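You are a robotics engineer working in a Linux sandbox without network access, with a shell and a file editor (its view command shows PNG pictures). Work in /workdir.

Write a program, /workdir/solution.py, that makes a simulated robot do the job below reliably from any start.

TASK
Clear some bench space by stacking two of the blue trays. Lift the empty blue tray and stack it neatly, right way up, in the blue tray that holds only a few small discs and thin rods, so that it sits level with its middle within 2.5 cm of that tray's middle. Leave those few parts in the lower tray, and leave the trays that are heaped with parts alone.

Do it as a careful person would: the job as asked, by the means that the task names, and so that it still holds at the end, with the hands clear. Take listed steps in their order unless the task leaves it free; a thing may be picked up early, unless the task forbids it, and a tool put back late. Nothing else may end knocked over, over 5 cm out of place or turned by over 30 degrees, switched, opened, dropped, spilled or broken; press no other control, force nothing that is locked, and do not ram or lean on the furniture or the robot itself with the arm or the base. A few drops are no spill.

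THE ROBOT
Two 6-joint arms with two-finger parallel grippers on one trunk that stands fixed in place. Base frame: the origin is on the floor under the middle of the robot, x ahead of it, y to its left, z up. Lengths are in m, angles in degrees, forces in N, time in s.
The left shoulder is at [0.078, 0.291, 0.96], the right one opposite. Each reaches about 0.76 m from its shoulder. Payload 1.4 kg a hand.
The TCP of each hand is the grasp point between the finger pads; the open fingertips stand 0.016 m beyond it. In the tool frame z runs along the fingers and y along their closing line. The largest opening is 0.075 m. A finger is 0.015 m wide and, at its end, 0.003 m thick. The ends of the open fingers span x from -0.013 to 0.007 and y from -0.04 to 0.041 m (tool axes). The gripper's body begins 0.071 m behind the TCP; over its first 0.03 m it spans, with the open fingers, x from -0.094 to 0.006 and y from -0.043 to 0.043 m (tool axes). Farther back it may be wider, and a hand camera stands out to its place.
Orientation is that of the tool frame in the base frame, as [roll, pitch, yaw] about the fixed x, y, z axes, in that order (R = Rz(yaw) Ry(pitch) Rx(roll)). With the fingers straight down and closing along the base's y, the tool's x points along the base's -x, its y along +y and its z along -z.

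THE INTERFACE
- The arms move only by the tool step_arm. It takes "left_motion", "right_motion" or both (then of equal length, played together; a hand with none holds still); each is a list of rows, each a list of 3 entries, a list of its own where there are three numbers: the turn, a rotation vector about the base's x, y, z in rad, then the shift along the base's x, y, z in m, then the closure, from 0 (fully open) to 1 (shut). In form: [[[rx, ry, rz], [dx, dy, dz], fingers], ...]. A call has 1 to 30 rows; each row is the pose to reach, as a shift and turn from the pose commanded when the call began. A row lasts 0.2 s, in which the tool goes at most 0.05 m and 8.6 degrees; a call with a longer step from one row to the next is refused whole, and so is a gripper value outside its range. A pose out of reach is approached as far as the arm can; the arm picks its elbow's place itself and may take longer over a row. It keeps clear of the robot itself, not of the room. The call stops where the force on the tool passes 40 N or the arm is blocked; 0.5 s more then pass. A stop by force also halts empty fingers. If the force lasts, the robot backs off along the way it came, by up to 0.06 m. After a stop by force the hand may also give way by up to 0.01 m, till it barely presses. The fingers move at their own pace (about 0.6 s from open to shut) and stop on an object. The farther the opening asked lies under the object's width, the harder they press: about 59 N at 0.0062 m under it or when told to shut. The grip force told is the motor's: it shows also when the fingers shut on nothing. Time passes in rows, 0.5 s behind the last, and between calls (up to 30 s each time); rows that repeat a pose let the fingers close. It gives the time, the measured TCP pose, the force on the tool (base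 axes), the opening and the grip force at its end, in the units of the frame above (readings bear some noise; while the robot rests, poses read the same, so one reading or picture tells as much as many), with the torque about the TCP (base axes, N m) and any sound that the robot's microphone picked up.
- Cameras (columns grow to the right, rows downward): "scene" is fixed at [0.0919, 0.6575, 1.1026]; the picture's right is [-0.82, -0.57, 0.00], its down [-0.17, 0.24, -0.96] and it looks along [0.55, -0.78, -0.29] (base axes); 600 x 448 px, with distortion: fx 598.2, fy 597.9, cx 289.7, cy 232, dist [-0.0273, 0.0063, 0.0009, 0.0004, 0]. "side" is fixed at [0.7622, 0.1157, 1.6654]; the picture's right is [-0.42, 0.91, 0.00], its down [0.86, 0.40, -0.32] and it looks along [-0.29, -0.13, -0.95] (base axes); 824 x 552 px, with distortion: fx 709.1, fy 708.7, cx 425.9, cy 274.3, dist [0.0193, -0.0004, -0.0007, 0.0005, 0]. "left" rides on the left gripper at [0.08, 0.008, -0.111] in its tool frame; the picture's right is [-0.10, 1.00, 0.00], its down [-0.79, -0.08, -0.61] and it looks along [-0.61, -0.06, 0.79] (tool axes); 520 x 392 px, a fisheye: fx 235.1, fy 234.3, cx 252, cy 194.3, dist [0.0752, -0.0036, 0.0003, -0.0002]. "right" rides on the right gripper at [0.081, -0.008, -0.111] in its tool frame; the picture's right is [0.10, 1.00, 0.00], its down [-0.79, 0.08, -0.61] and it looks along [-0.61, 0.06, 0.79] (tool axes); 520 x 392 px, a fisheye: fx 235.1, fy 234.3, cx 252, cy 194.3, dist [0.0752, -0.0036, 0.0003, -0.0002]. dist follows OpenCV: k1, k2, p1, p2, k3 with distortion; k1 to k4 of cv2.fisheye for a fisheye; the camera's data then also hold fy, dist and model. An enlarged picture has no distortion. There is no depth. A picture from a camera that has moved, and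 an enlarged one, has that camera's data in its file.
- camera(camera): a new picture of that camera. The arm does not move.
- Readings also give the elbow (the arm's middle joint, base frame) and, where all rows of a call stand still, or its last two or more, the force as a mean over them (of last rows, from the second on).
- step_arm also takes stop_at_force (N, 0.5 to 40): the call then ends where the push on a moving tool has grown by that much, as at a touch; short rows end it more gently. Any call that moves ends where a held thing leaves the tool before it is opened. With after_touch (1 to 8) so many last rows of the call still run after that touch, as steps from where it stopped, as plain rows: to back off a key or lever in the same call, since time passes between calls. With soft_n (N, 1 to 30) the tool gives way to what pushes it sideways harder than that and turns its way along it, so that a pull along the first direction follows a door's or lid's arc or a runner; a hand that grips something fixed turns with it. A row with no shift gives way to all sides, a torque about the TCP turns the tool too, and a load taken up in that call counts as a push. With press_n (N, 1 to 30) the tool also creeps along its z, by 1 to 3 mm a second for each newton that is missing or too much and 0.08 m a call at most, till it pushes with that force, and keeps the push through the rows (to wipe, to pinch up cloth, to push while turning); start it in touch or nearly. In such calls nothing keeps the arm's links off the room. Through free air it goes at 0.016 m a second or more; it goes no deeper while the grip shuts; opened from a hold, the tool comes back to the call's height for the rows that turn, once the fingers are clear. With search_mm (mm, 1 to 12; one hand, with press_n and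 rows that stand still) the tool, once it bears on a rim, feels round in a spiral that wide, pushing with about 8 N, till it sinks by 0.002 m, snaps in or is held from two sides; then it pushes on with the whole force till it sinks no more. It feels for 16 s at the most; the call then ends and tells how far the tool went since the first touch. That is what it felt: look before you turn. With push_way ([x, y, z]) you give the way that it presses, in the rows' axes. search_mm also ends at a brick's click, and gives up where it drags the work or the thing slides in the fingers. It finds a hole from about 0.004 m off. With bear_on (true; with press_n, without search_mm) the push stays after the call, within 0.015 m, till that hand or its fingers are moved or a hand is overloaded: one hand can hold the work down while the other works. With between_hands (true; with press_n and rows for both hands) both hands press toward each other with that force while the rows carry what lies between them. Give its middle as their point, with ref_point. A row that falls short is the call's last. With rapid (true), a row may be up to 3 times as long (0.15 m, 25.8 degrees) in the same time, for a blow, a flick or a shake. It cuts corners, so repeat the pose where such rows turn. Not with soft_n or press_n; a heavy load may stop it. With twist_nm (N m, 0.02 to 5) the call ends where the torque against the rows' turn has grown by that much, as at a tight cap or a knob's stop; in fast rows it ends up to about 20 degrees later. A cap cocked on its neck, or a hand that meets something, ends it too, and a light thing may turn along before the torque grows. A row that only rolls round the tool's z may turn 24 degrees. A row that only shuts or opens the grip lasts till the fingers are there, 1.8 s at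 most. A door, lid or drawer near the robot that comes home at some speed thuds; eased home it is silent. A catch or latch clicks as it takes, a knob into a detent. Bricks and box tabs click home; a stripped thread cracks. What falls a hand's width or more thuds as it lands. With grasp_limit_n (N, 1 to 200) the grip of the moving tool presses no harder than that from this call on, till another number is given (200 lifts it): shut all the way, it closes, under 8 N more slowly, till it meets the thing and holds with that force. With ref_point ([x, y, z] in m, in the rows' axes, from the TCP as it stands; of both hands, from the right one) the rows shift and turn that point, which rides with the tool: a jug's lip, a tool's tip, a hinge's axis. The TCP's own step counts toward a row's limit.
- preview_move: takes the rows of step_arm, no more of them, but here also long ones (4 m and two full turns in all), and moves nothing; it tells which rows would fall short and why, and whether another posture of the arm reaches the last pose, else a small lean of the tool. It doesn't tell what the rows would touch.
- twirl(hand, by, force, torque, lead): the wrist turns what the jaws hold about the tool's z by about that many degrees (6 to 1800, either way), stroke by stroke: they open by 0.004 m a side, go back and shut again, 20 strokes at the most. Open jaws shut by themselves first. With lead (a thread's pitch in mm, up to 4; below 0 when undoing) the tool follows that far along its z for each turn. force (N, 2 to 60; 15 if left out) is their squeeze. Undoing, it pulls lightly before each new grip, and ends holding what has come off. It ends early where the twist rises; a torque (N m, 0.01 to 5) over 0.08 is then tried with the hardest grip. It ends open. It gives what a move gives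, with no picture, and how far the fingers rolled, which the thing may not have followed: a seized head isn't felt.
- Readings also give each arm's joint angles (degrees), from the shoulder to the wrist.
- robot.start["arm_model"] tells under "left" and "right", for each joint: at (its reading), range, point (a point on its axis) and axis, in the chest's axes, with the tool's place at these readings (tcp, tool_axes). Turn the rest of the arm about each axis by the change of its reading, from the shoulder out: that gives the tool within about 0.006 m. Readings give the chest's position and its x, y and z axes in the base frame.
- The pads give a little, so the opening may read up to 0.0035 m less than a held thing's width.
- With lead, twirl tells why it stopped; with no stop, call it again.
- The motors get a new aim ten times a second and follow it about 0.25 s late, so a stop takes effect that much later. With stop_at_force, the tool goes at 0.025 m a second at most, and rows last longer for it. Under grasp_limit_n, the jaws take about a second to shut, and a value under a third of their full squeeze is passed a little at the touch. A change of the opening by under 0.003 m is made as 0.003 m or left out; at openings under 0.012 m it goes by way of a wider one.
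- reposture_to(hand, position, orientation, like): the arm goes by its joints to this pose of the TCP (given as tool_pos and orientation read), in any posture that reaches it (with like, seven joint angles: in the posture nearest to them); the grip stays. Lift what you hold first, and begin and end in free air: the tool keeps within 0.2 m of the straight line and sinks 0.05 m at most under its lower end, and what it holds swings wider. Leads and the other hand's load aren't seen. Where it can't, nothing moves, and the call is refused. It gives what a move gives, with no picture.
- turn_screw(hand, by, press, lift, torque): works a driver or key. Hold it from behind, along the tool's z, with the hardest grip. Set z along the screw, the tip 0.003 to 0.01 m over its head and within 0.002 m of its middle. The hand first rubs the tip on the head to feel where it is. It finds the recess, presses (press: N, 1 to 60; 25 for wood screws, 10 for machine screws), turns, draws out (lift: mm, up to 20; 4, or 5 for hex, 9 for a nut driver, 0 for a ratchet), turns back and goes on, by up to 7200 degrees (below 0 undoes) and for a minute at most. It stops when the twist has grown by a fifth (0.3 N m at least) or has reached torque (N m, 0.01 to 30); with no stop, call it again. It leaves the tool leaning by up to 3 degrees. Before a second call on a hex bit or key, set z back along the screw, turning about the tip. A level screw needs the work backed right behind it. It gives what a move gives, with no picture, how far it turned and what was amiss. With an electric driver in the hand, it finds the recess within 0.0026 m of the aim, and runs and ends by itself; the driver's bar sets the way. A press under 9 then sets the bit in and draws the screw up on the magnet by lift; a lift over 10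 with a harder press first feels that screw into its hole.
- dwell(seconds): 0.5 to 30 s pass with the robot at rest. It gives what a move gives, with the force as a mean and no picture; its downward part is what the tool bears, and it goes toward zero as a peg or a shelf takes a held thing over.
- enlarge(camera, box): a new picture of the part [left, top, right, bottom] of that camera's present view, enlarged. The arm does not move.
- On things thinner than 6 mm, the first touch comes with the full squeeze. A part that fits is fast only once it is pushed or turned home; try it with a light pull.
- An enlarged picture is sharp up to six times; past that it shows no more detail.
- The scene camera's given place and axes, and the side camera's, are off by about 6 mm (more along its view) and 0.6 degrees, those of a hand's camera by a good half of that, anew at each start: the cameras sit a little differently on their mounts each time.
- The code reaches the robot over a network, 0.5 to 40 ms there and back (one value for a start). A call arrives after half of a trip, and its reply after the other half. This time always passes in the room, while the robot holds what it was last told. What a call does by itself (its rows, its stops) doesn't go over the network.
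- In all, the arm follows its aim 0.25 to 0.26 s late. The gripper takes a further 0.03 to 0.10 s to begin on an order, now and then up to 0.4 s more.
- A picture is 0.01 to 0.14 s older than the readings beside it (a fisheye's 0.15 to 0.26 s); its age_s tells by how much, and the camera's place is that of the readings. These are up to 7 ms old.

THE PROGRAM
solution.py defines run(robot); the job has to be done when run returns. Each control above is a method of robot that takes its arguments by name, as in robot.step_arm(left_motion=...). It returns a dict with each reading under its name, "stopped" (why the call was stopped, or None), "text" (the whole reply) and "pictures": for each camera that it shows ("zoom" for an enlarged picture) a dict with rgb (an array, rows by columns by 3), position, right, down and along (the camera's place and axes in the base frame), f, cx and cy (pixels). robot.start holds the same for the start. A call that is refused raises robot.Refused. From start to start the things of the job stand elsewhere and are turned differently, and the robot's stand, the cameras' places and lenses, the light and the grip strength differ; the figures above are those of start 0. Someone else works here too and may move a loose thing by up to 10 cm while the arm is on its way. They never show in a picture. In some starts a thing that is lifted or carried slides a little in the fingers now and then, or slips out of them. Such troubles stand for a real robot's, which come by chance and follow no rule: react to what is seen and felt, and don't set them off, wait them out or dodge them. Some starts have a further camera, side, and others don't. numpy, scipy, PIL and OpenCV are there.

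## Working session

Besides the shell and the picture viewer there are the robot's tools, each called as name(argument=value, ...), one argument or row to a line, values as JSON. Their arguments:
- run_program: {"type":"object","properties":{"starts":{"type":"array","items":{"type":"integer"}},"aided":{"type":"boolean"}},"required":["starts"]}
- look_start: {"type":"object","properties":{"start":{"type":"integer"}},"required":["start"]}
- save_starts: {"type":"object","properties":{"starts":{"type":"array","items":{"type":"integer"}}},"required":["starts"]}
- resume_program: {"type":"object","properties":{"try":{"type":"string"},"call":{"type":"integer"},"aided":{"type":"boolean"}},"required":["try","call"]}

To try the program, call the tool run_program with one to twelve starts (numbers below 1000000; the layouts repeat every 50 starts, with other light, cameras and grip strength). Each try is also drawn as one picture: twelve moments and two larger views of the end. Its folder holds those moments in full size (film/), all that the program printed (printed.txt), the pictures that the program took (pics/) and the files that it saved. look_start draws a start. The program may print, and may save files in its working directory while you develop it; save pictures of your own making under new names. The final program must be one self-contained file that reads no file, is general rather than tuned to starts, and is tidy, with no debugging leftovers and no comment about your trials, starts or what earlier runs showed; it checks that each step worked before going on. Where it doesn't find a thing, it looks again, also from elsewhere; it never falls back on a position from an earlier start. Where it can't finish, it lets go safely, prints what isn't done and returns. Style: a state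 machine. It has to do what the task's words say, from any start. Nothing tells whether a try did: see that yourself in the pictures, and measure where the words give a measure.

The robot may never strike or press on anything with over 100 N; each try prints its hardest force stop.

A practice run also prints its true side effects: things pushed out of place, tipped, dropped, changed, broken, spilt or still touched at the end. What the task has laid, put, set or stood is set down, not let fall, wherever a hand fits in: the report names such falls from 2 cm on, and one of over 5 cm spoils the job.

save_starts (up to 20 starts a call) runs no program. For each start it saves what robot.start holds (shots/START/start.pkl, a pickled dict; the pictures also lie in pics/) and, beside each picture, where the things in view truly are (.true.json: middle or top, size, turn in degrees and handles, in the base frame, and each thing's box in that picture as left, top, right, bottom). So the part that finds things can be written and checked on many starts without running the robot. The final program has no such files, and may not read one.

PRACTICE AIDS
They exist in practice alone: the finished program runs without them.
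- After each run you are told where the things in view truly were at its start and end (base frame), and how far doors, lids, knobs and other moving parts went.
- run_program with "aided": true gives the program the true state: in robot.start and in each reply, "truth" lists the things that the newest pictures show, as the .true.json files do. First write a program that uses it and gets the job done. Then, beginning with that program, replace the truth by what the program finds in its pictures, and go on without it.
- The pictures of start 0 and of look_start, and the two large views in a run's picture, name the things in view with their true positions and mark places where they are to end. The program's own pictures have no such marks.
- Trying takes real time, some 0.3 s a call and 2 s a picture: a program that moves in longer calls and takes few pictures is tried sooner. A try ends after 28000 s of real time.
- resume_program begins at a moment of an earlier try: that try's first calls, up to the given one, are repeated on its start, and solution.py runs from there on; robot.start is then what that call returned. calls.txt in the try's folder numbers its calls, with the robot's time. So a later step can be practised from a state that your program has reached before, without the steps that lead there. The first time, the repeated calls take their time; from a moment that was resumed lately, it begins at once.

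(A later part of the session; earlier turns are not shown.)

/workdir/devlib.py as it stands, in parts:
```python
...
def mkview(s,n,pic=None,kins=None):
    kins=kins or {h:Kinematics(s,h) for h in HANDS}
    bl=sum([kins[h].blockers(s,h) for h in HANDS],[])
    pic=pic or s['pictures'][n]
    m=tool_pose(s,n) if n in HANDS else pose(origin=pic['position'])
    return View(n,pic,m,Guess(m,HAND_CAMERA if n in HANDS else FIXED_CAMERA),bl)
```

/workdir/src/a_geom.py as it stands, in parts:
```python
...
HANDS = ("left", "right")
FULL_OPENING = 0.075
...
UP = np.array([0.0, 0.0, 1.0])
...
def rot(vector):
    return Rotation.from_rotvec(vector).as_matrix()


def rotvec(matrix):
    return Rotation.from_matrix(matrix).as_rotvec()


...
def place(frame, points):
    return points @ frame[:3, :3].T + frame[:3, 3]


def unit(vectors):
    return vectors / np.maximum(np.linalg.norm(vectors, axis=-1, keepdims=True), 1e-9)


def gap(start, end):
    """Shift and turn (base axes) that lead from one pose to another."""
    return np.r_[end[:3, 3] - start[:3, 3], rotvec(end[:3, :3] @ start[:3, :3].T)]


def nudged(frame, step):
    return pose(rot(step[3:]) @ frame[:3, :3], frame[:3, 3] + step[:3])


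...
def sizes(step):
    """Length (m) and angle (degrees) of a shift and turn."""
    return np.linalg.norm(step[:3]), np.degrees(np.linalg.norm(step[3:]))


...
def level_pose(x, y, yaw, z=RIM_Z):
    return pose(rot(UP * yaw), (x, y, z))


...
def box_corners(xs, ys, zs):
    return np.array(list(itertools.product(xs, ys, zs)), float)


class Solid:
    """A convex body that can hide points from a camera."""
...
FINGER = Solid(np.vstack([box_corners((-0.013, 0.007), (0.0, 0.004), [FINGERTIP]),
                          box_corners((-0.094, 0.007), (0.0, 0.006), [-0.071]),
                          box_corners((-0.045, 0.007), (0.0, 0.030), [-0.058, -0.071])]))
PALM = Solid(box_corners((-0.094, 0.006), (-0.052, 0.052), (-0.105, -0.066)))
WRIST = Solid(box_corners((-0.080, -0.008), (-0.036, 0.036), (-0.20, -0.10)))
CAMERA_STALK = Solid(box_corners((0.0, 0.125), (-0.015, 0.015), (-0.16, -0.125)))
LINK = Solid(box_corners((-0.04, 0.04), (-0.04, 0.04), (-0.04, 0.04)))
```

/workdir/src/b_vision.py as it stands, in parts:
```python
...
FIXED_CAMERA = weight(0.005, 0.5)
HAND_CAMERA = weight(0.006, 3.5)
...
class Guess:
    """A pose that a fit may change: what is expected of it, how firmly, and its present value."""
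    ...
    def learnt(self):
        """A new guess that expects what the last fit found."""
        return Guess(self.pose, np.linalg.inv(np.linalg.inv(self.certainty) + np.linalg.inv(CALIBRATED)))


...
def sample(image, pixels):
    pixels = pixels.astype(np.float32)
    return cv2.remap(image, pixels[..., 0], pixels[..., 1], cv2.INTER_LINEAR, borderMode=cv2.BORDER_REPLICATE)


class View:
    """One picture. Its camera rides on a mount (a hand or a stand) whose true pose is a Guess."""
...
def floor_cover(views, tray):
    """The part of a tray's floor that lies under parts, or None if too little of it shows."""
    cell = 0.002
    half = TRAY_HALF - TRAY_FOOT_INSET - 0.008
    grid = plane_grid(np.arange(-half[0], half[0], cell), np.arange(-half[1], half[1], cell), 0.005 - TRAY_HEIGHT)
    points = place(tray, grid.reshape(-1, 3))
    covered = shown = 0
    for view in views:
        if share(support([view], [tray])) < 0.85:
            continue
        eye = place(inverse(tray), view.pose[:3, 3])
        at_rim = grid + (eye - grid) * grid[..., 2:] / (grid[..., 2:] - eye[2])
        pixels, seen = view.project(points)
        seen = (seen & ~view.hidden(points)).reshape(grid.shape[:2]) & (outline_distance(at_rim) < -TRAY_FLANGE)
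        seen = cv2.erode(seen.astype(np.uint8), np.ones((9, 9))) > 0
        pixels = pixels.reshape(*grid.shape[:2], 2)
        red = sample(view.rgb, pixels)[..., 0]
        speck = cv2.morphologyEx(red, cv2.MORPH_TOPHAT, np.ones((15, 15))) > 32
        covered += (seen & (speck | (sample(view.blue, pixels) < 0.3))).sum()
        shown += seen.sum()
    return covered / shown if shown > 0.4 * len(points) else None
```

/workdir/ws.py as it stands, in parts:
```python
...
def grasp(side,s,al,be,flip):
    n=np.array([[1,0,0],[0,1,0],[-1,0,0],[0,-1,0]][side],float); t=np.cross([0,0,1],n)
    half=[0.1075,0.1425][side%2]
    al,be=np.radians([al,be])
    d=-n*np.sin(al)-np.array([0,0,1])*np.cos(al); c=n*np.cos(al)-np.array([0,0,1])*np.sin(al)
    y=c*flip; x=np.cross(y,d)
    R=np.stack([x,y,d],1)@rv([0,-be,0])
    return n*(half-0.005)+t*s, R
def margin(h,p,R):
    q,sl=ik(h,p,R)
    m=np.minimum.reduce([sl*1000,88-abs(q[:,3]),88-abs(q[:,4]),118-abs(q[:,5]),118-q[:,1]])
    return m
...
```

View /workdir/pics/m.png

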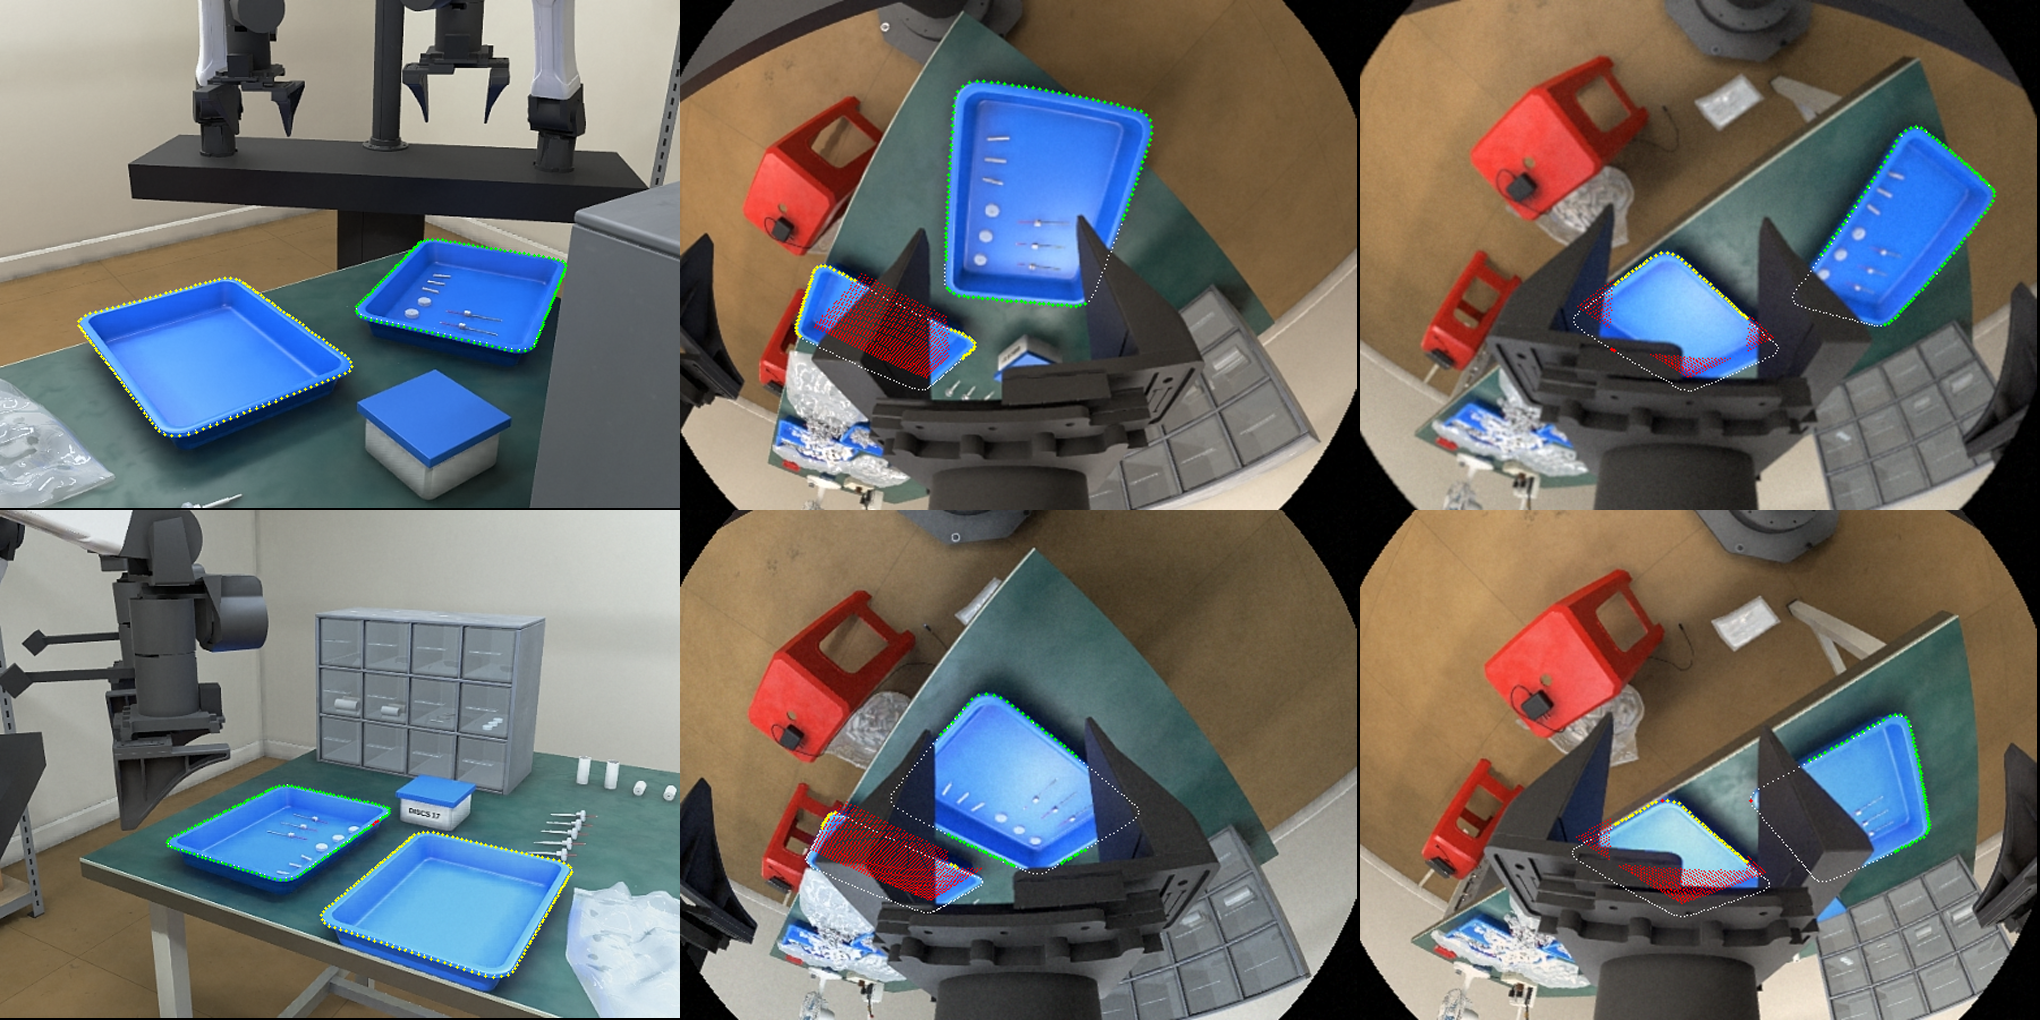

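```bash
cd /workdir; python3 - <<'E'
s=open('src/a_geom.py').read()
s=s.replace("PALM = Solid(box_corners((-0.094, 0.006), (-0.052, 0.052), (-0.105, -0.066)))","PALM = Solid(box_corners((-0.094, 0.012), (-0.052, 0.052), (-0.105, -0.062)))")
open('src/a_geom.py','w').write(s)
s=open('src/b_vision.py').read()
a=s.index("        seen = cv2.erode(seen.astype"); b=s.index("        shown += seen.sum()")
s=s[:a]+'''        pixels = pixels.reshape(*grid.shape[:2], 2)
        seen = cv2.erode((seen & (sample(view.light, pixels) > 0.5)).astype(np.uint8), np.ones((9, 9))) > 0
        speck = cv2.morphologyEx(sample(view.rgb, pixels)[..., 0], cv2.MORPH_TOPHAT, np.ones((15, 15))) > 32
        covered += (seen & (speck | (sample(view.blue, pixels) < 0.3))).sum()
'''+s[b:]
open('src/b_vision.py','w').write(s)
E
cat > src/c_arm.py <<'E'


# -------------------------------------------------------------------------------------- arms

ROW_SHIFT = 0.03
ROW_TURN = 6.0
MAX_ROWS = 30


def tool_pose(readings, hand):
    axes = Rotation.from_euler("xyz", readings[hand + "_orientation"], degrees=True).as_matrix()
    return pose(axes, readings[hand + "_tool_pos"])


def straight_line(start, end, row_shift=ROW_SHIFT, row_turn=ROW_TURN):
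    """Poses, a row apart, from just after one pose to another."""
    step = gap(start, end)
    length, angle = sizes(step)
    count = int(max(length / row_shift, angle / row_turn)) + 1
    return [nudged(start, step * (k + 1) / count) for k in range(count)]


class Kinematics:
    """An arm's joints, from the model in robot.start. Angles are in radians."""

    def __init__(self, start, hand):
        model = start["arm_model"][hand]
        chest = pose(np.array(start["chest axes"], float).T, start["chest position"])
        self.hand = hand
        self.moving = [k for k, (low, high) in enumerate(model["range"]) if high > low]
        self.zero = np.radians(model["at"])[self.moving]
        self.low, self.high = np.radians(model["range"])[self.moving].T
        self.points = place(chest, np.array(model["point"])[self.moving])
        self.axes = unit(np.array(model["axis"])[self.moving] @ chest[:3, :3].T)
        self.tool = chest @ pose(Rotation.from_matrix(np.array(model["tool_axes"]).T).as_matrix(), model["tcp"])
        self.length = np.linalg.norm(np.diff(self.points[1:4], axis=0), axis=1).sum()

    def angles(self, readings):
        return np.radians(readings[self.hand + "_joint angles"])[self.moving]

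    def forward(self, angles):
        """Tool poses, and each joint's place and axis, for rows of joint angles."""
        frames = np.tile(np.eye(4), (len(angles), 1, 1))
        points, axes = [], []
        for k, (point, axis) in enumerate(zip(self.points, self.axes)):
            points.append(frames[:, :3, :3] @ point + frames[:, :3, 3])
            axes.append(frames[:, :3, :3] @ axis)
            joint = np.tile(np.eye(4), (len(angles), 1, 1))
            joint[:, :3, :3] = rot(np.outer(angles[:, k] - self.zero[k], axis))
            joint[:, :3, 3] = point - joint[:, :3, :3] @ point
            frames = frames @ joint
        return frames @ self.tool, np.stack(points, axis=1), np.stack(axes, axis=1)

    def solve(self, tools):
        """Joint angles for tool poses, and the room left: degrees to a joint's end or mm to full stretch."""
        angles = np.tile(np.radians([0.0, 30.0, 80.0, 45.0, 90.0, 0.0]), (len(tools), 1))
        low, high = np.r_[self.low[:2], 0.35, self.low[3:5], -4], np.r_[self.high[:5], 4]
        for _ in range(25):
            frames, points, axes = self.forward(angles)
            turn = rotvec(tools[:, :3, :3] @ frames[:, :3, :3].transpose(0, 2, 1))
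            miss = np.c_[tools[:, :3, 3] - frames[:, :3, 3], 0.2 * turn]
            slope = np.dstack([np.cross(axes, frames[:, None, :3, 3] - points), 0.2 * axes])
            step = np.linalg.solve(slope @ slope.transpose(0, 2, 1) + 2e-4 * np.eye(6), slope @ miss[..., None])[..., 0]
            angles = np.clip(angles + step / np.maximum(1, 2 * np.abs(step).max(axis=1))[:, None], low, high)
        slack = 1000 * (self.length - np.linalg.norm(points[:, 3] - points[:, 1], axis=1))
        room = np.minimum(np.degrees(np.minimum(angles - self.low, self.high - angles)).min(axis=1), slack)
        return angles, room - 1000 * np.linalg.norm(miss, axis=1)

    def blockers(self, readings):
        """The solids of this arm, each with its pose."""
        tool = tool_pose(readings, self.hand)
        parts = [(solid, tool @ frame) for solid, frame in hand_solids(readings[self.hand + "_gripper_width"])]
        joints = self.forward(self.angles(readings)[None])[1][0]
        for a, b in zip(joints[:4], joints[1:5]):
            turn = Rotation.align_vectors([b - a], [UP])[0].as_matrix()
            count = int(np.linalg.norm(b - a) / 0.06) + 2
            parts += [(LINK, pose(turn, centre)) for centre in np.linspace(a, b, count)]
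        return [(self.hand, solid, frame) for solid, frame in parts]


class Arm:
    """One arm. Its methods take true poses; error is how far the hand truly lies from its reading."""

    def __init__(self, rig, hand):
        self.rig = rig
        self.hand = hand
        self.joints = Kinematics(rig.readings, hand)
        self.error = np.zeros(6)
        self.opening = self.width

    @property
    def width(self):
        return self.rig.readings[self.hand + "_gripper_width"]

    @property
    def reading(self):
        return tool_pose(self.rig.readings, self.hand)

    @property
    def pose(self):
        return nudged(self.reading, self.error)

    def _rows(self, poses, openings):
        """Rows count from the last command, so the arm keeps its present sag under them."""
        steps = [gap(self.pose, frame) for frame in poses]
        closures = np.clip(1 - np.array(openings) / FULL_OPENING, 0, 1)
        return [[step[3:].tolist(), step[:3].tolist(), float(c)] for step, c in zip(steps, closures)]

    def follow(self, poses, openings=None):
        """Go through poses a row apart. Tells whether the arm got through without a stop."""
        openings = [self.opening] * len(poses) if openings is None else openings
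        while poses:
            lead = straight_line(self.pose, poses[0], 1.5 * ROW_SHIFT, 1.3 * ROW_TURN)[:-1]
            poses, openings = lead + list(poses), [self.opening] * len(lead) + list(openings)
            rows = self._rows(poses[:MAX_ROWS], openings[:MAX_ROWS])
            self.rig.readings = self.rig.robot.step_arm(**{self.hand + "_motion": rows})
            self.opening = openings[len(rows) - 1]
            if self.rig.readings["stopped"]:
                return False
            poses, openings = poses[MAX_ROWS:], openings[MAX_ROWS:]
        return True

    def move(self, target, row_shift=ROW_SHIFT, tries=1, tolerance=0.002):
        """Go straight to a pose, then make up for sag and friction till it is reached."""
        for _ in range(tries):
            if not self.follow(straight_line(self.pose, target, row_shift)):
                return False
            length, angle = sizes(gap(self.pose, target))
            if length < tolerance and angle < 250 * tolerance:
                break
        return True

    def travel(self, target, opening):
        """Go to a pose through free air, with all joints moving evenly."""
        start = self.joints.angles(self.rig.readings)
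        end = self.joints.solve(nudged(target, -self.error)[None])[0][0]
        fine = self.joints.forward(np.linspace(start, end, 41))[0]
        length, angle = np.max([sizes(gap(a, b)) for a, b in zip(fine, fine[1:])], axis=0)
        count = int(40 * max(length / ROW_SHIFT, angle / ROW_TURN)) + 1
        poses = [nudged(frame, self.error) for frame in self.joints.forward(np.linspace(start, end, count + 1)[1:])[0]]
        return self.follow(poses, [opening] * count)

    def set_opening(self, opening):
        return self.follow([self.pose] * 4, [opening] * 4)

    def can_follow(self, poses):
        """Ask the robot whether the arm gets through these poses clear of the robot itself."""
        rows = self._rows(poses, [self.opening] * len(poses))
        reply = self.rig.robot.preview_move(**{self.hand + "_motion": rows})
        return "fall short" not in reply["text"]

    def lookout(self, spot, height):
        """A pose near the shoulder from which the hand's camera sees a spot clear of the fingers."""
        shoulder = self.joints.points[0]
        origin = np.array([shoulder[0] + 0.2, shoulder[1] * 1.1, height])
        ahead = unit(unit(spot - origin) + 0.1 * UP)
        across = unit(np.cross(UP, ahead))
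        return pose(np.column_stack([np.cross(across, ahead), across, ahead]), origin)


class Rig:
    """The robot with its latest readings, its arms and what is known of its cameras' mounts."""

    def __init__(self, robot):
        self.robot = robot
        self.readings = robot.start
        self.arms = {hand: Arm(self, hand) for hand in HANDS}
        self.cameras = list(robot.start["pictures"])
        self.mounts = {}

    def take_views(self):
        self.readings = self.robot.dwell(seconds=0.5)
        blockers = [part for arm in self.arms.values() for part in arm.joints.blockers(self.readings)]
        views = []
        for name in self.cameras:
            picture = self.robot.camera(camera=name)["pictures"][name]
            reading = self.arms[name].reading if name in HANDS else pose(origin=picture["position"])
            views.append(View(name, picture, reading, self.expected_mount(name, reading), blockers))
        return views

    def expected_mount(self, name, reading):
        if name in self.mounts:
            old_reading, mount = self.mounts[name]
            length, angle = sizes(gap(old_reading, reading))
            if length < 0.0005 and angle < 0.2:
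                return Guess(mount.expected, mount.firmness)
        if name in HANDS:
            return Guess(reading, HAND_CAMERA, self.arms[name].pose)
        return Guess(reading, FIXED_CAMERA)

    def learn_mounts(self, views):
        for view in views:
            self.mounts[view.name] = view.mount_reading, view.mount.learnt()
            if view.name in HANDS:
                self.arms[view.name].error = gap(view.mount_reading, view.mount.pose)
E
cat >> src/a_geom.py <<'E'


def hand_solids(opening):
    """The solids of a hand, each with its pose in the tool frame."""
    finger = pose(origin=(0, opening / 2, 0))
    fingers = [(FINGER, np.diag([1.0, side, 1.0, 1.0]) @ finger) for side in (1.0, -1.0)]
    return fingers + [(solid, np.eye(4)) for solid in (PALM, WRIST, CAMERA_STALK)]
E
sed -i 's/kins\[h\].blockers(s,h)/kins[h].blockers(s)/' devlib.py
cat > t5.py <<'E'
from devlib import *
import kin
s=start(0)
rng=np.random.default_rng(0)
from ws import grasp, margin
for h in HANDS:
    k=Kinematics(s,h); T=[]
    for i in range(3000):
        p,R=grasp(rng.integers(4),0,32,rng.uniform(-15,30),rng.choice([1,-1]))
        T.append(level_pose(rng.uniform(.35,.7),rng.uniform(-.2,.3),rng.uniform(0,6.28),rng.uniform(.78,.88))@pose(R,p))
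    T=np.array(T); t=time.time(); q,room=k.solve(T); print(time.time()-t)
    m=margin(h,T[:,:3,3],T[:,:3,:3]); ok=m>8
    print(ok.sum(), np.percentile(np.abs(room-m)[ok],[50,99,100]), (room[m<0]>3).sum())
E
python3 t5.py
```

```text
0.20522546768188477
707 [ 0.029 50.685 63.248] 0
0.21254897117614746
652 [ 0.024 46.294 70.375] 0
```

```bash
cd /workdir && ls -la && cat src/a_geom.py src/b_vision.py
```

```text
total 116
drwxr-xr-x  7 agent agent  4096 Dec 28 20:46 .
drwxr-xr-x 22 root  root   4096 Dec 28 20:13 ..
-rw-r--r--  1 agent agent 28906 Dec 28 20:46 core.py
-rw-r--r--  1 agent agent  1820 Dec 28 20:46 devlib.py
-rw-r--r--  1 agent agent  3956 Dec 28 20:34 exp_head.py
-rw-r--r--  1 agent agent  2116 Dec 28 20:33 kin.py
-rw-r--r--  1 agent agent   670 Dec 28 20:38 mont.py
drwxr-xr-x  2 agent agent  4096 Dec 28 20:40 pics
drwxr-xr-x  5 agent agent  4096 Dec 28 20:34 runs
-rw-r--r--  1 agent agent  2254 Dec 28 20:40 shape.py
drwxr-xr-x 32 agent agent  4096 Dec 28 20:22 shots
-rw-r--r--  1 agent agent  4983 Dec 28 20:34 solution.py
drwxr-xr-x  2 agent agent  4096 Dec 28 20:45 src
drwxr-xr-x  3 agent agent  4096 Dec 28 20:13 start0
-rw-r--r--  1 agent agent   574 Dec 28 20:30 summ.py
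-rw-r--r--  1 agent agent   346 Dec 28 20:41 t1.py
-rw-r--r--  1 agent agent   663 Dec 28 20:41 t2.py
-rw-r--r--  1 agent agent   772 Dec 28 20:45 t3.py
-rw-r--r--  1 agent agent   557 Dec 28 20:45 t4.py
-rw-r--r--  1 agent agent   578 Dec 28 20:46 t5.py
-rw-r--r--  1 agent agent  1704 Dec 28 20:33 ws.py
"""Stack the empty blue tray in the blue tray that holds a few small parts.

The trays are found by fitting the outline of their rim to the pictures of all cameras at once.
One hand pinches a wall of the empty tray, with the fingers leaning under its flange, while the
other hand serves as a further camera. A state machine (class Job) checks every step and repeats
it, or an earlier one, when a tray has moved or slipped.

Poses are 4 x 4 matrices in the base frame. A tray's frame lies in the middle of its rim, with x
across, y along and z up.
"""
import itertools
from dataclasses import dataclass

import cv2
import numpy as np
from scipy.linalg import block_diag
from scipy.spatial import ConvexHull
from scipy.spatial.transform import Rotation

BENCH_Z = 0.75
TRAY_HALF = np.array([0.1075, 0.1425])
TRAY_HEIGHT = 0.036
TRAY_CORNER = 0.024
TRAY_FLANGE = 0.009
TRAY_LIP = 0.004
TRAY_FOOT_INSET = 0.020
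RIM_Z = BENCH_Z + TRAY_HEIGHT

HANDS = ("left", "right")
FULL_OPENING = 0.075
FINGERTIP = 0.016
UP = np.array([0.0, 0.0, 1.0])


# ---------------------------------------------------------------------------------- geometry

def rot(vector):
    return Rotation.from_rotvec(vector).as_matrix()


def rotvec(matrix):
    return Rotation.from_matrix(matrix).as_rotvec()


def pose(axes=None, origin=(0.0, 0.0, 0.0)):
    frame = np.eye(4)
    if axes is not None:
        frame[:3, :3] = axes
    frame[:3, 3] = origin
    return frame


def inverse(frame):
    return pose(frame[:3, :3].T, -frame[:3, :3].T @ frame[:3, 3])


def place(frame, points):
    return points @ frame[:3, :3].T + frame[:3, 3]


def unit(vectors):
    return vectors / np.maximum(np.linalg.norm(vectors, axis=-1, keepdims=True), 1e-9)


def gap(start, end):
    """Shift and turn (base axes) that lead from one pose to another."""
    return np.r_[end[:3, 3] - start[:3, 3], rotvec(end[:3, :3] @ start[:3, :3].T)]


def nudged(frame, step):
    return pose(rot(step[3:]) @ frame[:3, :3], frame[:3, 3] + step[:3])


def shifted(frame, shift):
    return pose(frame[:3, :3], frame[:3, 3] + shift)


def sizes(step):
    """Length (m) and angle (degrees) of a shift and turn."""
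    return np.linalg.norm(step[:3]), np.degrees(np.linalg.norm(step[3:]))


def yaw_of(frame):
    return np.arctan2(frame[1, 0] - frame[0, 1], frame[0, 0] + frame[1, 1])


def tilt_of(frame):
    return np.degrees(np.arccos(np.clip(frame[2, 2], -1, 1)))


def level_pose(x, y, yaw, z=RIM_Z):
    return pose(rot(UP * yaw), (x, y, z))


def half_turned(frame):
    return frame @ pose(rot(UP * np.pi))


def twin(frame, like):
    """Of a tray's two equal poses, the one that is turned most like another pose."""
    return frame if frame[:3, 0] @ like[:3, 0] >= 0 else half_turned(frame)


def box_corners(xs, ys, zs):
    return np.array(list(itertools.product(xs, ys, zs)), float)


class Solid:
    """A convex body that can hide points from a camera."""

    def __init__(self, corners):
        self.corners = corners
        self.planes = np.unique(ConvexHull(corners).equations.round(5), axis=0)

    def hides(self, frame, eye, points, margin=0.0):
        back = inverse(frame)
        eye, points = place(back, eye), place(back, points)
        outside = self.planes[:, :3] @ eye + self.planes[:, 3] - margin
        rate = (points - eye) @ self.planes[:, :3].T
        crossing = -outside / np.where(np.abs(rate) < 1e-9, 1e-9, rate)
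        enter = np.where(rate < 0, crossing, 0.0).max(axis=1)
        leave = np.where(rate >= 0, crossing, 1.0).min(axis=1)
        return np.maximum(enter, 0.0) < np.minimum(leave, 1.0)


def tray_outline(spacing):
    """Points round the rim's outer edge and their outward normals."""
    points, normals = [], []
    core = TRAY_HALF - TRAY_CORNER
    centres = [core * signs for signs in ((1, 1), (-1, 1), (-1, -1), (1, -1))]
    for k, centre in enumerate(centres):
        count = max(2, round(TRAY_CORNER * np.pi / 2 / spacing))
        for angle in (k + (np.arange(count) + 0.5) / count) * np.pi / 2:
            normals.append(np.array([np.cos(angle), np.sin(angle)]))
            points.append(centre + TRAY_CORNER * normals[-1])
        side = centres[(k + 1) % 4] - centre
        count = max(1, round(np.linalg.norm(side) / spacing))
        for share in (np.arange(count) + 0.5) / count:
            normals.append(unit(np.array([side[1], -side[0]])))
            points.append(centre + share * side + TRAY_CORNER * normals[-1])
    zeros = np.zeros((len(points), 1))
    return np.hstack([points, zeros]), np.hstack([normals, zeros])


def tray_solid(*rings):
    """The hull of some rings of the tray, each given by its inset and its depth under the rim."""
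    points, normals = tray_outline(0.02)
    return Solid(np.vstack([points - inset * normals - depth * UP for inset, depth in rings]))


RIM_POINTS, RIM_NORMALS = tray_outline(0.007)
TRAY_BRIM = tray_solid((0.0, 0.0), (0.0, TRAY_LIP))
TRAY_BODY = tray_solid((TRAY_FLANGE - 0.002, 0.0), (TRAY_FOOT_INSET, TRAY_HEIGHT))

FINGER = Solid(np.vstack([box_corners((-0.013, 0.007), (0.0, 0.004), [FINGERTIP]),
                          box_corners((-0.094, 0.007), (0.0, 0.006), [-0.071]),
                          box_corners((-0.045, 0.007), (0.0, 0.030), [-0.058, -0.071])]))
PALM = Solid(box_corners((-0.094, 0.012), (-0.052, 0.052), (-0.105, -0.062)))
WRIST = Solid(box_corners((-0.080, -0.008), (-0.036, 0.036), (-0.20, -0.10)))
CAMERA_STALK = Solid(box_corners((0.0, 0.125), (-0.015, 0.015), (-0.16, -0.125)))
LINK = Solid(box_corners((-0.04, 0.04), (-0.04, 0.04), (-0.04, 0.04)))


def hand_solids(opening):
    """The solids of a hand, each with its pose in the tool frame."""
    finger = pose(origin=(0, opening / 2, 0))
    fingers = [(FINGER, np.diag([1.0, side, 1.0, 1.0]) @ finger) for side in (1.0, -1.0)]
    return fingers + [(solid, np.eye(4)) for solid in (PALM, WRIST, CAMERA_STALK)]


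# ------------------------------------------------------------------------------------ vision

def weight(shift, turn_degrees):
    """The inverse covariance of a pose, from the standard deviations of its shift and turn."""
    return np.diag(np.r_[np.ones(3) * shift, np.radians(np.ones(3) * turn_degrees)] ** -2.0)


FIXED_CAMERA = weight(0.005, 0.5)
HAND_CAMERA = weight(0.006, 3.5)
CALIBRATED = weight(0.0005, 0.05)
ON_BENCH = weight((0.1, 0.1, 0.001), (0.1, 0.1, 30))
STILL_THERE = weight((0.01, 0.01, 0.001), (0.1, 0.1, 4))
LOOSE = weight(0.04, 12)

NARROW = (0.008, 0.006, 0.004, 0.003)
WIDE = (0.03, 0.025, 0.018, 0.012) + NARROW


class Guess:
    """A pose that a fit may change: what is expected of it, how firmly, and its present value."""

    def __init__(self, expected, firmness, start=None):
        self.expected = expected
        self.firmness = firmness
        self.pose = expected if start is None else start
        self.certainty = firmness

    def learnt(self):
        """A new guess that expects what the last fit found."""
        return Guess(self.pose, np.linalg.inv(np.linalg.inv(self.certainty) + np.linalg.inv(CALIBRATED)))


def tray_blue(rgb):
    """About 1 on the lit faces of a blue tray, even overexposed ones, and about 0 elsewhere."""
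    red, green, blue = cv2.split(rgb)
    plain = 4.0 * blue - 1.4 * red - 2.8 * green
    clipped = np.clip((blue - 215) / 25, 0, 1) * (7.0 * (blue - red) - 70)
    measure = np.clip(np.maximum(plain, clipped), 0, blue)
    strong = measure[(measure > 70) & (blue > 1.6 * red)]
    return measure / np.float32(np.percentile(strong, 70) if strong.size > 200 else 220)


def sample(image, pixels):
    pixels = pixels.astype(np.float32)
    return cv2.remap(image, pixels[..., 0], pixels[..., 1], cv2.INTER_LINEAR, borderMode=cv2.BORDER_REPLICATE)


class View:
    """One picture. Its camera rides on a mount (a hand or a stand) whose true pose is a Guess."""

    def __init__(self, name, picture, mount_reading, mount, blockers):
        self.name = name
        self.picture = picture
        self.mount_reading = mount_reading
        self.mount = mount
        self.blockers = blockers
        axes = np.column_stack([picture["right"], picture["down"], picture["along"]])
        self.on_mount = inverse(mount_reading) @ pose(Rotation.from_matrix(axes).as_matrix(), picture["position"])
        self.rgb = cv2.GaussianBlur(picture["rgb"].astype(np.float32), (0, 0), 0.7)
        self.blue = tray_blue(self.rgb)
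        light = self.rgb[..., 1] + self.rgb[..., 2]
        on_trays = light[self.blue > 0.8]
        self.light = light / np.float32(np.percentile(on_trays, 70) if on_trays.size else 400)

    @property
    def pose(self):
        return self.mount.pose @ self.on_mount

    def project(self, points):
        """Pixels of points in the base frame, and which of them lie in the picture."""
        lens = self.picture
        local = place(inverse(self.pose), points)
        radial = np.maximum(np.hypot(local[:, 0], local[:, 1]), 1e-9)
        angle = np.arctan2(radial, local[:, 2])
        dist = np.r_[lens.get("dist", []), np.zeros(5)]
        if lens.get("model") == "fisheye":
            seen = angle < 1.05
            bent = angle * np.polyval(np.r_[dist[3::-1], 1.0], angle ** 2)
            flat = local[:, :2] * (bent / radial)[:, None]
        else:
            seen = angle < 0.9
            x, y = (local[:, :2] / np.where(seen, local[:, 2], 1.0)[:, None]).T
            r2 = x * x + y * y
            scale = 1 + r2 * (dist[0] + r2 * (dist[1] + r2 * dist[4]))
            flat = np.c_[x * scale + 2 * dist[2] * x * y + dist[3] * (r2 + 2 * x * x),
                         y * scale + 2 * dist[3] * x * y + dist[2] * (r2 + 2 * y * y)]
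        pixels = flat * (lens["f"], lens.get("fy", lens["f"])) + (lens["cx"], lens["cy"])
        height, width = self.blue.shape
        return pixels, seen & (pixels > 3).all(axis=1) & (pixels < (width - 4, height - 4)).all(axis=1)

    def hidden(self, points):
        """Which points an arm hides. The camera's own hand is taken to be where the camera is."""
        hidden = np.zeros(len(points), bool)
        eye, own_error = self.pose[:3, 3], self.mount.pose @ inverse(self.mount_reading)
        for hand, solid, frame in self.blockers:
            if hand != self.name:
                hidden |= solid.hides(frame, eye, points, 0.008)
            elif solid not in (CAMERA_STALK, LINK):
                hidden |= solid.hides(own_error @ frame, eye, points, 0.002)
        return hidden


class RimEdges:
    """Where a view shows the edge of a tray's rim, within some reach (m) of the tray's pose.

    Against the room the edge is the end of the bright blue. On a side that faces the camera it is
    the step from the lit flange to the shaded wall under it.
    """

    def __init__(self, view, tray, others, reach):
        self.view = view
        local, outward, walled = self._visible(tray, others)
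        self.expected = len(local)
        self.local, self.misses, self.noise = local, np.zeros(0), np.ones(0)
        if self.expected:
            self._search(tray, outward, walled, reach)

    def _visible(self, tray, others):
        eye = self.view.pose[:3, 3]
        sight = unit(place(inverse(tray), eye) - RIM_POINTS)
        facing = (sight * RIM_NORMALS).sum(axis=1)
        walled = TRAY_HEIGHT * facing - TRAY_FOOT_INSET * sight[:, 2] > 0.008
        local = RIM_POINTS - np.outer(np.where(facing > 0, 0.55, 0.15) * TRAY_LIP, UP)
        points = place(tray, local)
        keep = self.view.project(points)[1] & ~self.view.hidden(points) & (sight[:, 2] > 0.05)
        for other in others:
            above = place(inverse(other), points)[:, 2] > -0.002
            keep &= (above & walled) | ~TRAY_BRIM.hides(other, eye, eye + 3 * (points - eye), 0.003)
            keep &= above | ~TRAY_BODY.hides(other, eye, points, 0.003)
        return local[keep], RIM_NORMALS[keep], walled[keep]

    def _search(self, tray, outward, walled, reach):
        view, local = self.view, self.local
        points = place(tray, local)
        pixels = view.project(points)[0]
        along = unit(view.project(place(tray, local + 0.001 * np.cross(UP, outward)))[0] - pixels)
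        across = np.c_[-along[:, 1], along[:, 0]]
        scale = view.picture["f"] / np.linalg.norm(points - view.pose[:3, 3], axis=1)
        pitch = np.maximum(0.5, np.where(walled, 0.0007, 0.0004) * scale)
        window = np.maximum(reach * scale / pitch, 5)[:, None]
        ticks = np.arange(-int(window.max()) - 8, int(window.max()) + 9)
        line = pixels[:, None] + (pitch[:, None] * ticks)[..., None] * across[:, None]
        blue, light = (cv2.GaussianBlur(sum(sample(image, line + k * along[:, None]) for k in (-2, 0, 2)) / 3,
                                        (13, 1), 1.6) for image in (view.blue, view.light))
        profile = np.where(walled[:, None], light, blue)
        drop = np.roll(profile, 3, axis=1) - np.roll(profile, -3, axis=1)
        usable = ((drop >= np.roll(drop, 1, axis=1)) & (drop > np.roll(drop, -1, axis=1)) & (drop > 0.14)
                  & (np.abs(ticks) <= window) & (np.roll(blue, 5, axis=1) > 0.55))
        merit = np.where(usable, drop * (1 - 0.6 * (ticks / window) ** 2), 0)
        rows = np.flatnonzero(merit.max(axis=1) > 0)
        best = merit[rows].argmax(axis=1)
        before, at, after = (drop[rows, best + k] for k in (-1, 0, 1))
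        offsets = pitch[rows] * (ticks[best] + 0.5 * (before - after) / np.minimum(before - 2 * at + after, -1e-6))
        self.local, self.across = local[rows], across[rows]
        self.pixels = pixels[rows] + offsets[:, None] * self.across
        self.noise = np.hypot(0.5, np.where(walled, 0.0009, 0.0006) * scale)[rows]
        self.misses = offsets / self.noise

    def misses_at(self, points):
        """How far the edges lie outside these points of the rim, in units of their noise."""
        return ((self.pixels - self.view.project(points)[0]) * self.across).sum(axis=1) / self.noise


def fit(views, trays, reaches):
    """Move the trays and the cameras' mounts (Guesses) till the rims lie on the pictures' edges."""
    guesses = list(trays) + [view.mount for view in views]
    for reach in reaches:
        matches = [(t, len(trays) + v, RimEdges(view, tray.pose, [o.pose for o in trays if o is not tray], reach))
                   for v, view in enumerate(views) for t, tray in enumerate(trays)]
        for _ in range(3):
            normal = block_diag(*(guess.firmness for guess in guesses))
            pull = normal @ np.concatenate([gap(guess.pose, guess.expected) for guess in guesses])
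            for t, v, edges in matches:
                if not len(edges.local):
                    continue
                points = place(guesses[t].pose, edges.local)
                misses = edges.misses_at(points)
                slope = np.column_stack([misses - edges.misses_at(points + 1e-4 * axis) for axis in np.eye(3)]) / 1e-4
                jacobian = np.zeros((len(points), len(pull)))
                for index, sign in ((t, 1), (v, -1)):
                    lever = points - guesses[index].pose[:3, 3]
                    jacobian[:, 6 * index:6 * index + 6] = sign * np.c_[slope, np.cross(lever, slope)]
                trust = 0.15 / (1 + (misses / max(2.5, 600 * reach)) ** 2) ** 2
                normal += jacobian.T @ (trust[:, None] * jacobian)
                pull += jacobian.T @ (trust * misses)
            for k, step in enumerate(np.linalg.solve(normal, pull).reshape(-1, 6)):
                guesses[k].pose = nudged(guesses[k].pose, step)
                guesses[k].certainty = normal[6 * k:6 * k + 6, 6 * k:6 * k + 6]


def support(views, trays):
    """For each view and tray (a pose): how many rim points lie on an edge, and how many should."""
    counts = np.zeros((len(views), len(trays), 2))
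    for (v, view), (t, tray) in itertools.product(enumerate(views), enumerate(trays)):
        edges = RimEdges(view, tray, [other for k, other in enumerate(trays) if k != t], NARROW[-1])
        counts[v, t] = (np.abs(edges.misses) < 2.5).sum(), edges.expected
    return counts


def share(counts):
    """The part of the expected rim points that were found; few expected points count for little."""
    found, expected = counts.reshape(-1, 2).sum(axis=0)
    return found / max(expected, 30)


def outline_distance(local):
    """Distance of points in a tray's plane from the rim's outer edge, below 0 inside it."""
    past = np.abs(local[..., :2]) - (TRAY_HALF - TRAY_CORNER)
    return np.linalg.norm(np.maximum(past, 0), axis=-1) + np.minimum(past.max(axis=-1), 0) - TRAY_CORNER


def plane_grid(xs, ys, z):
    grid = np.dstack(np.meshgrid(xs, ys, indexing="ij"))
    return np.dstack([grid, np.full(grid.shape[:2], z)])


def rim_template(yaw, cell):
    """A mask that counts for blue just inside a rim's outline and against blue just outside it."""
    ticks = cell * np.arange(-int(0.2 / cell), int(0.2 / cell) + 1)
    distance = outline_distance(plane_grid(ticks, ticks, 0.0) @ rot(UP * yaw))
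    inside, outside = (distance < 0) & (distance > -0.022), (distance > 0) & (distance < 0.018)
    return (inside / inside.sum() - outside / outside.sum()).astype(np.float32) / 2


def tray_candidates(view, height=RIM_Z, cell=0.006):
    """Rough poses of whatever looks like a level tray within the arms' range."""
    grid = plane_grid(np.arange(0.0, 1.1, cell), np.arange(-0.7, 0.7, cell), height)
    points = grid.reshape(-1, 3)
    pixels, seen = view.project(points)
    blue = sample(view.blue, pixels.reshape(*grid.shape[:2], 2)).ravel()
    doubtful = seen & (blue < 0.6)
    seen[doubtful] = ~view.hidden(points[doubtful])
    evidence = (seen * np.clip(4 * (blue - 0.55), -1, 1)).reshape(grid.shape[:2]).astype(np.float32)
    yaws = np.radians(np.arange(0, 180, 6))
    scores = np.stack([cv2.filter2D(evidence, -1, rim_template(yaw, cell), borderType=cv2.BORDER_CONSTANT)
                       for yaw in yaws])
    scores[:, np.linalg.norm(grid[..., :2], axis=2) > 0.95] = 0
    found = []
    while len(found) < 4 and scores.max() > 0.22:
        k, i, j = np.unravel_index(scores.argmax(), scores.shape)
        found.append(level_pose(*grid[i, j, :2], yaws[k], height))
        scores[:, np.linalg.norm(grid - grid[i, j], axis=2) < 0.15] = 0
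    return found


def floor_cover(views, tray):
    """The part of a tray's floor that lies under parts, or None if too little of it shows."""
    cell = 0.002
    half = TRAY_HALF - TRAY_FOOT_INSET - 0.008
    grid = plane_grid(np.arange(-half[0], half[0], cell), np.arange(-half[1], half[1], cell), 0.005 - TRAY_HEIGHT)
    points = place(tray, grid.reshape(-1, 3))
    covered = shown = 0
    for view in views:
        if share(support([view], [tray])) < 0.85:
            continue
        eye = place(inverse(tray), view.pose[:3, 3])
        at_rim = grid + (eye - grid) * grid[..., 2:] / (grid[..., 2:] - eye[2])
        pixels, seen = view.project(points)
        seen = (seen & ~view.hidden(points)).reshape(grid.shape[:2]) & (outline_distance(at_rim) < -TRAY_FLANGE)
        pixels = pixels.reshape(*grid.shape[:2], 2)
        seen = cv2.erode((seen & (sample(view.light, pixels) > 0.5)).astype(np.uint8), np.ones((9, 9))) > 0
        speck = cv2.morphologyEx(sample(view.rgb, pixels)[..., 0], cv2.MORPH_TOPHAT, np.ones((15, 15))) > 32
        covered += (seen & (speck | (sample(view.blue, pixels) < 0.3))).sum()
        shown += seen.sum()
    return covered / shown if shown > 0.4 * len(points) else None
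```

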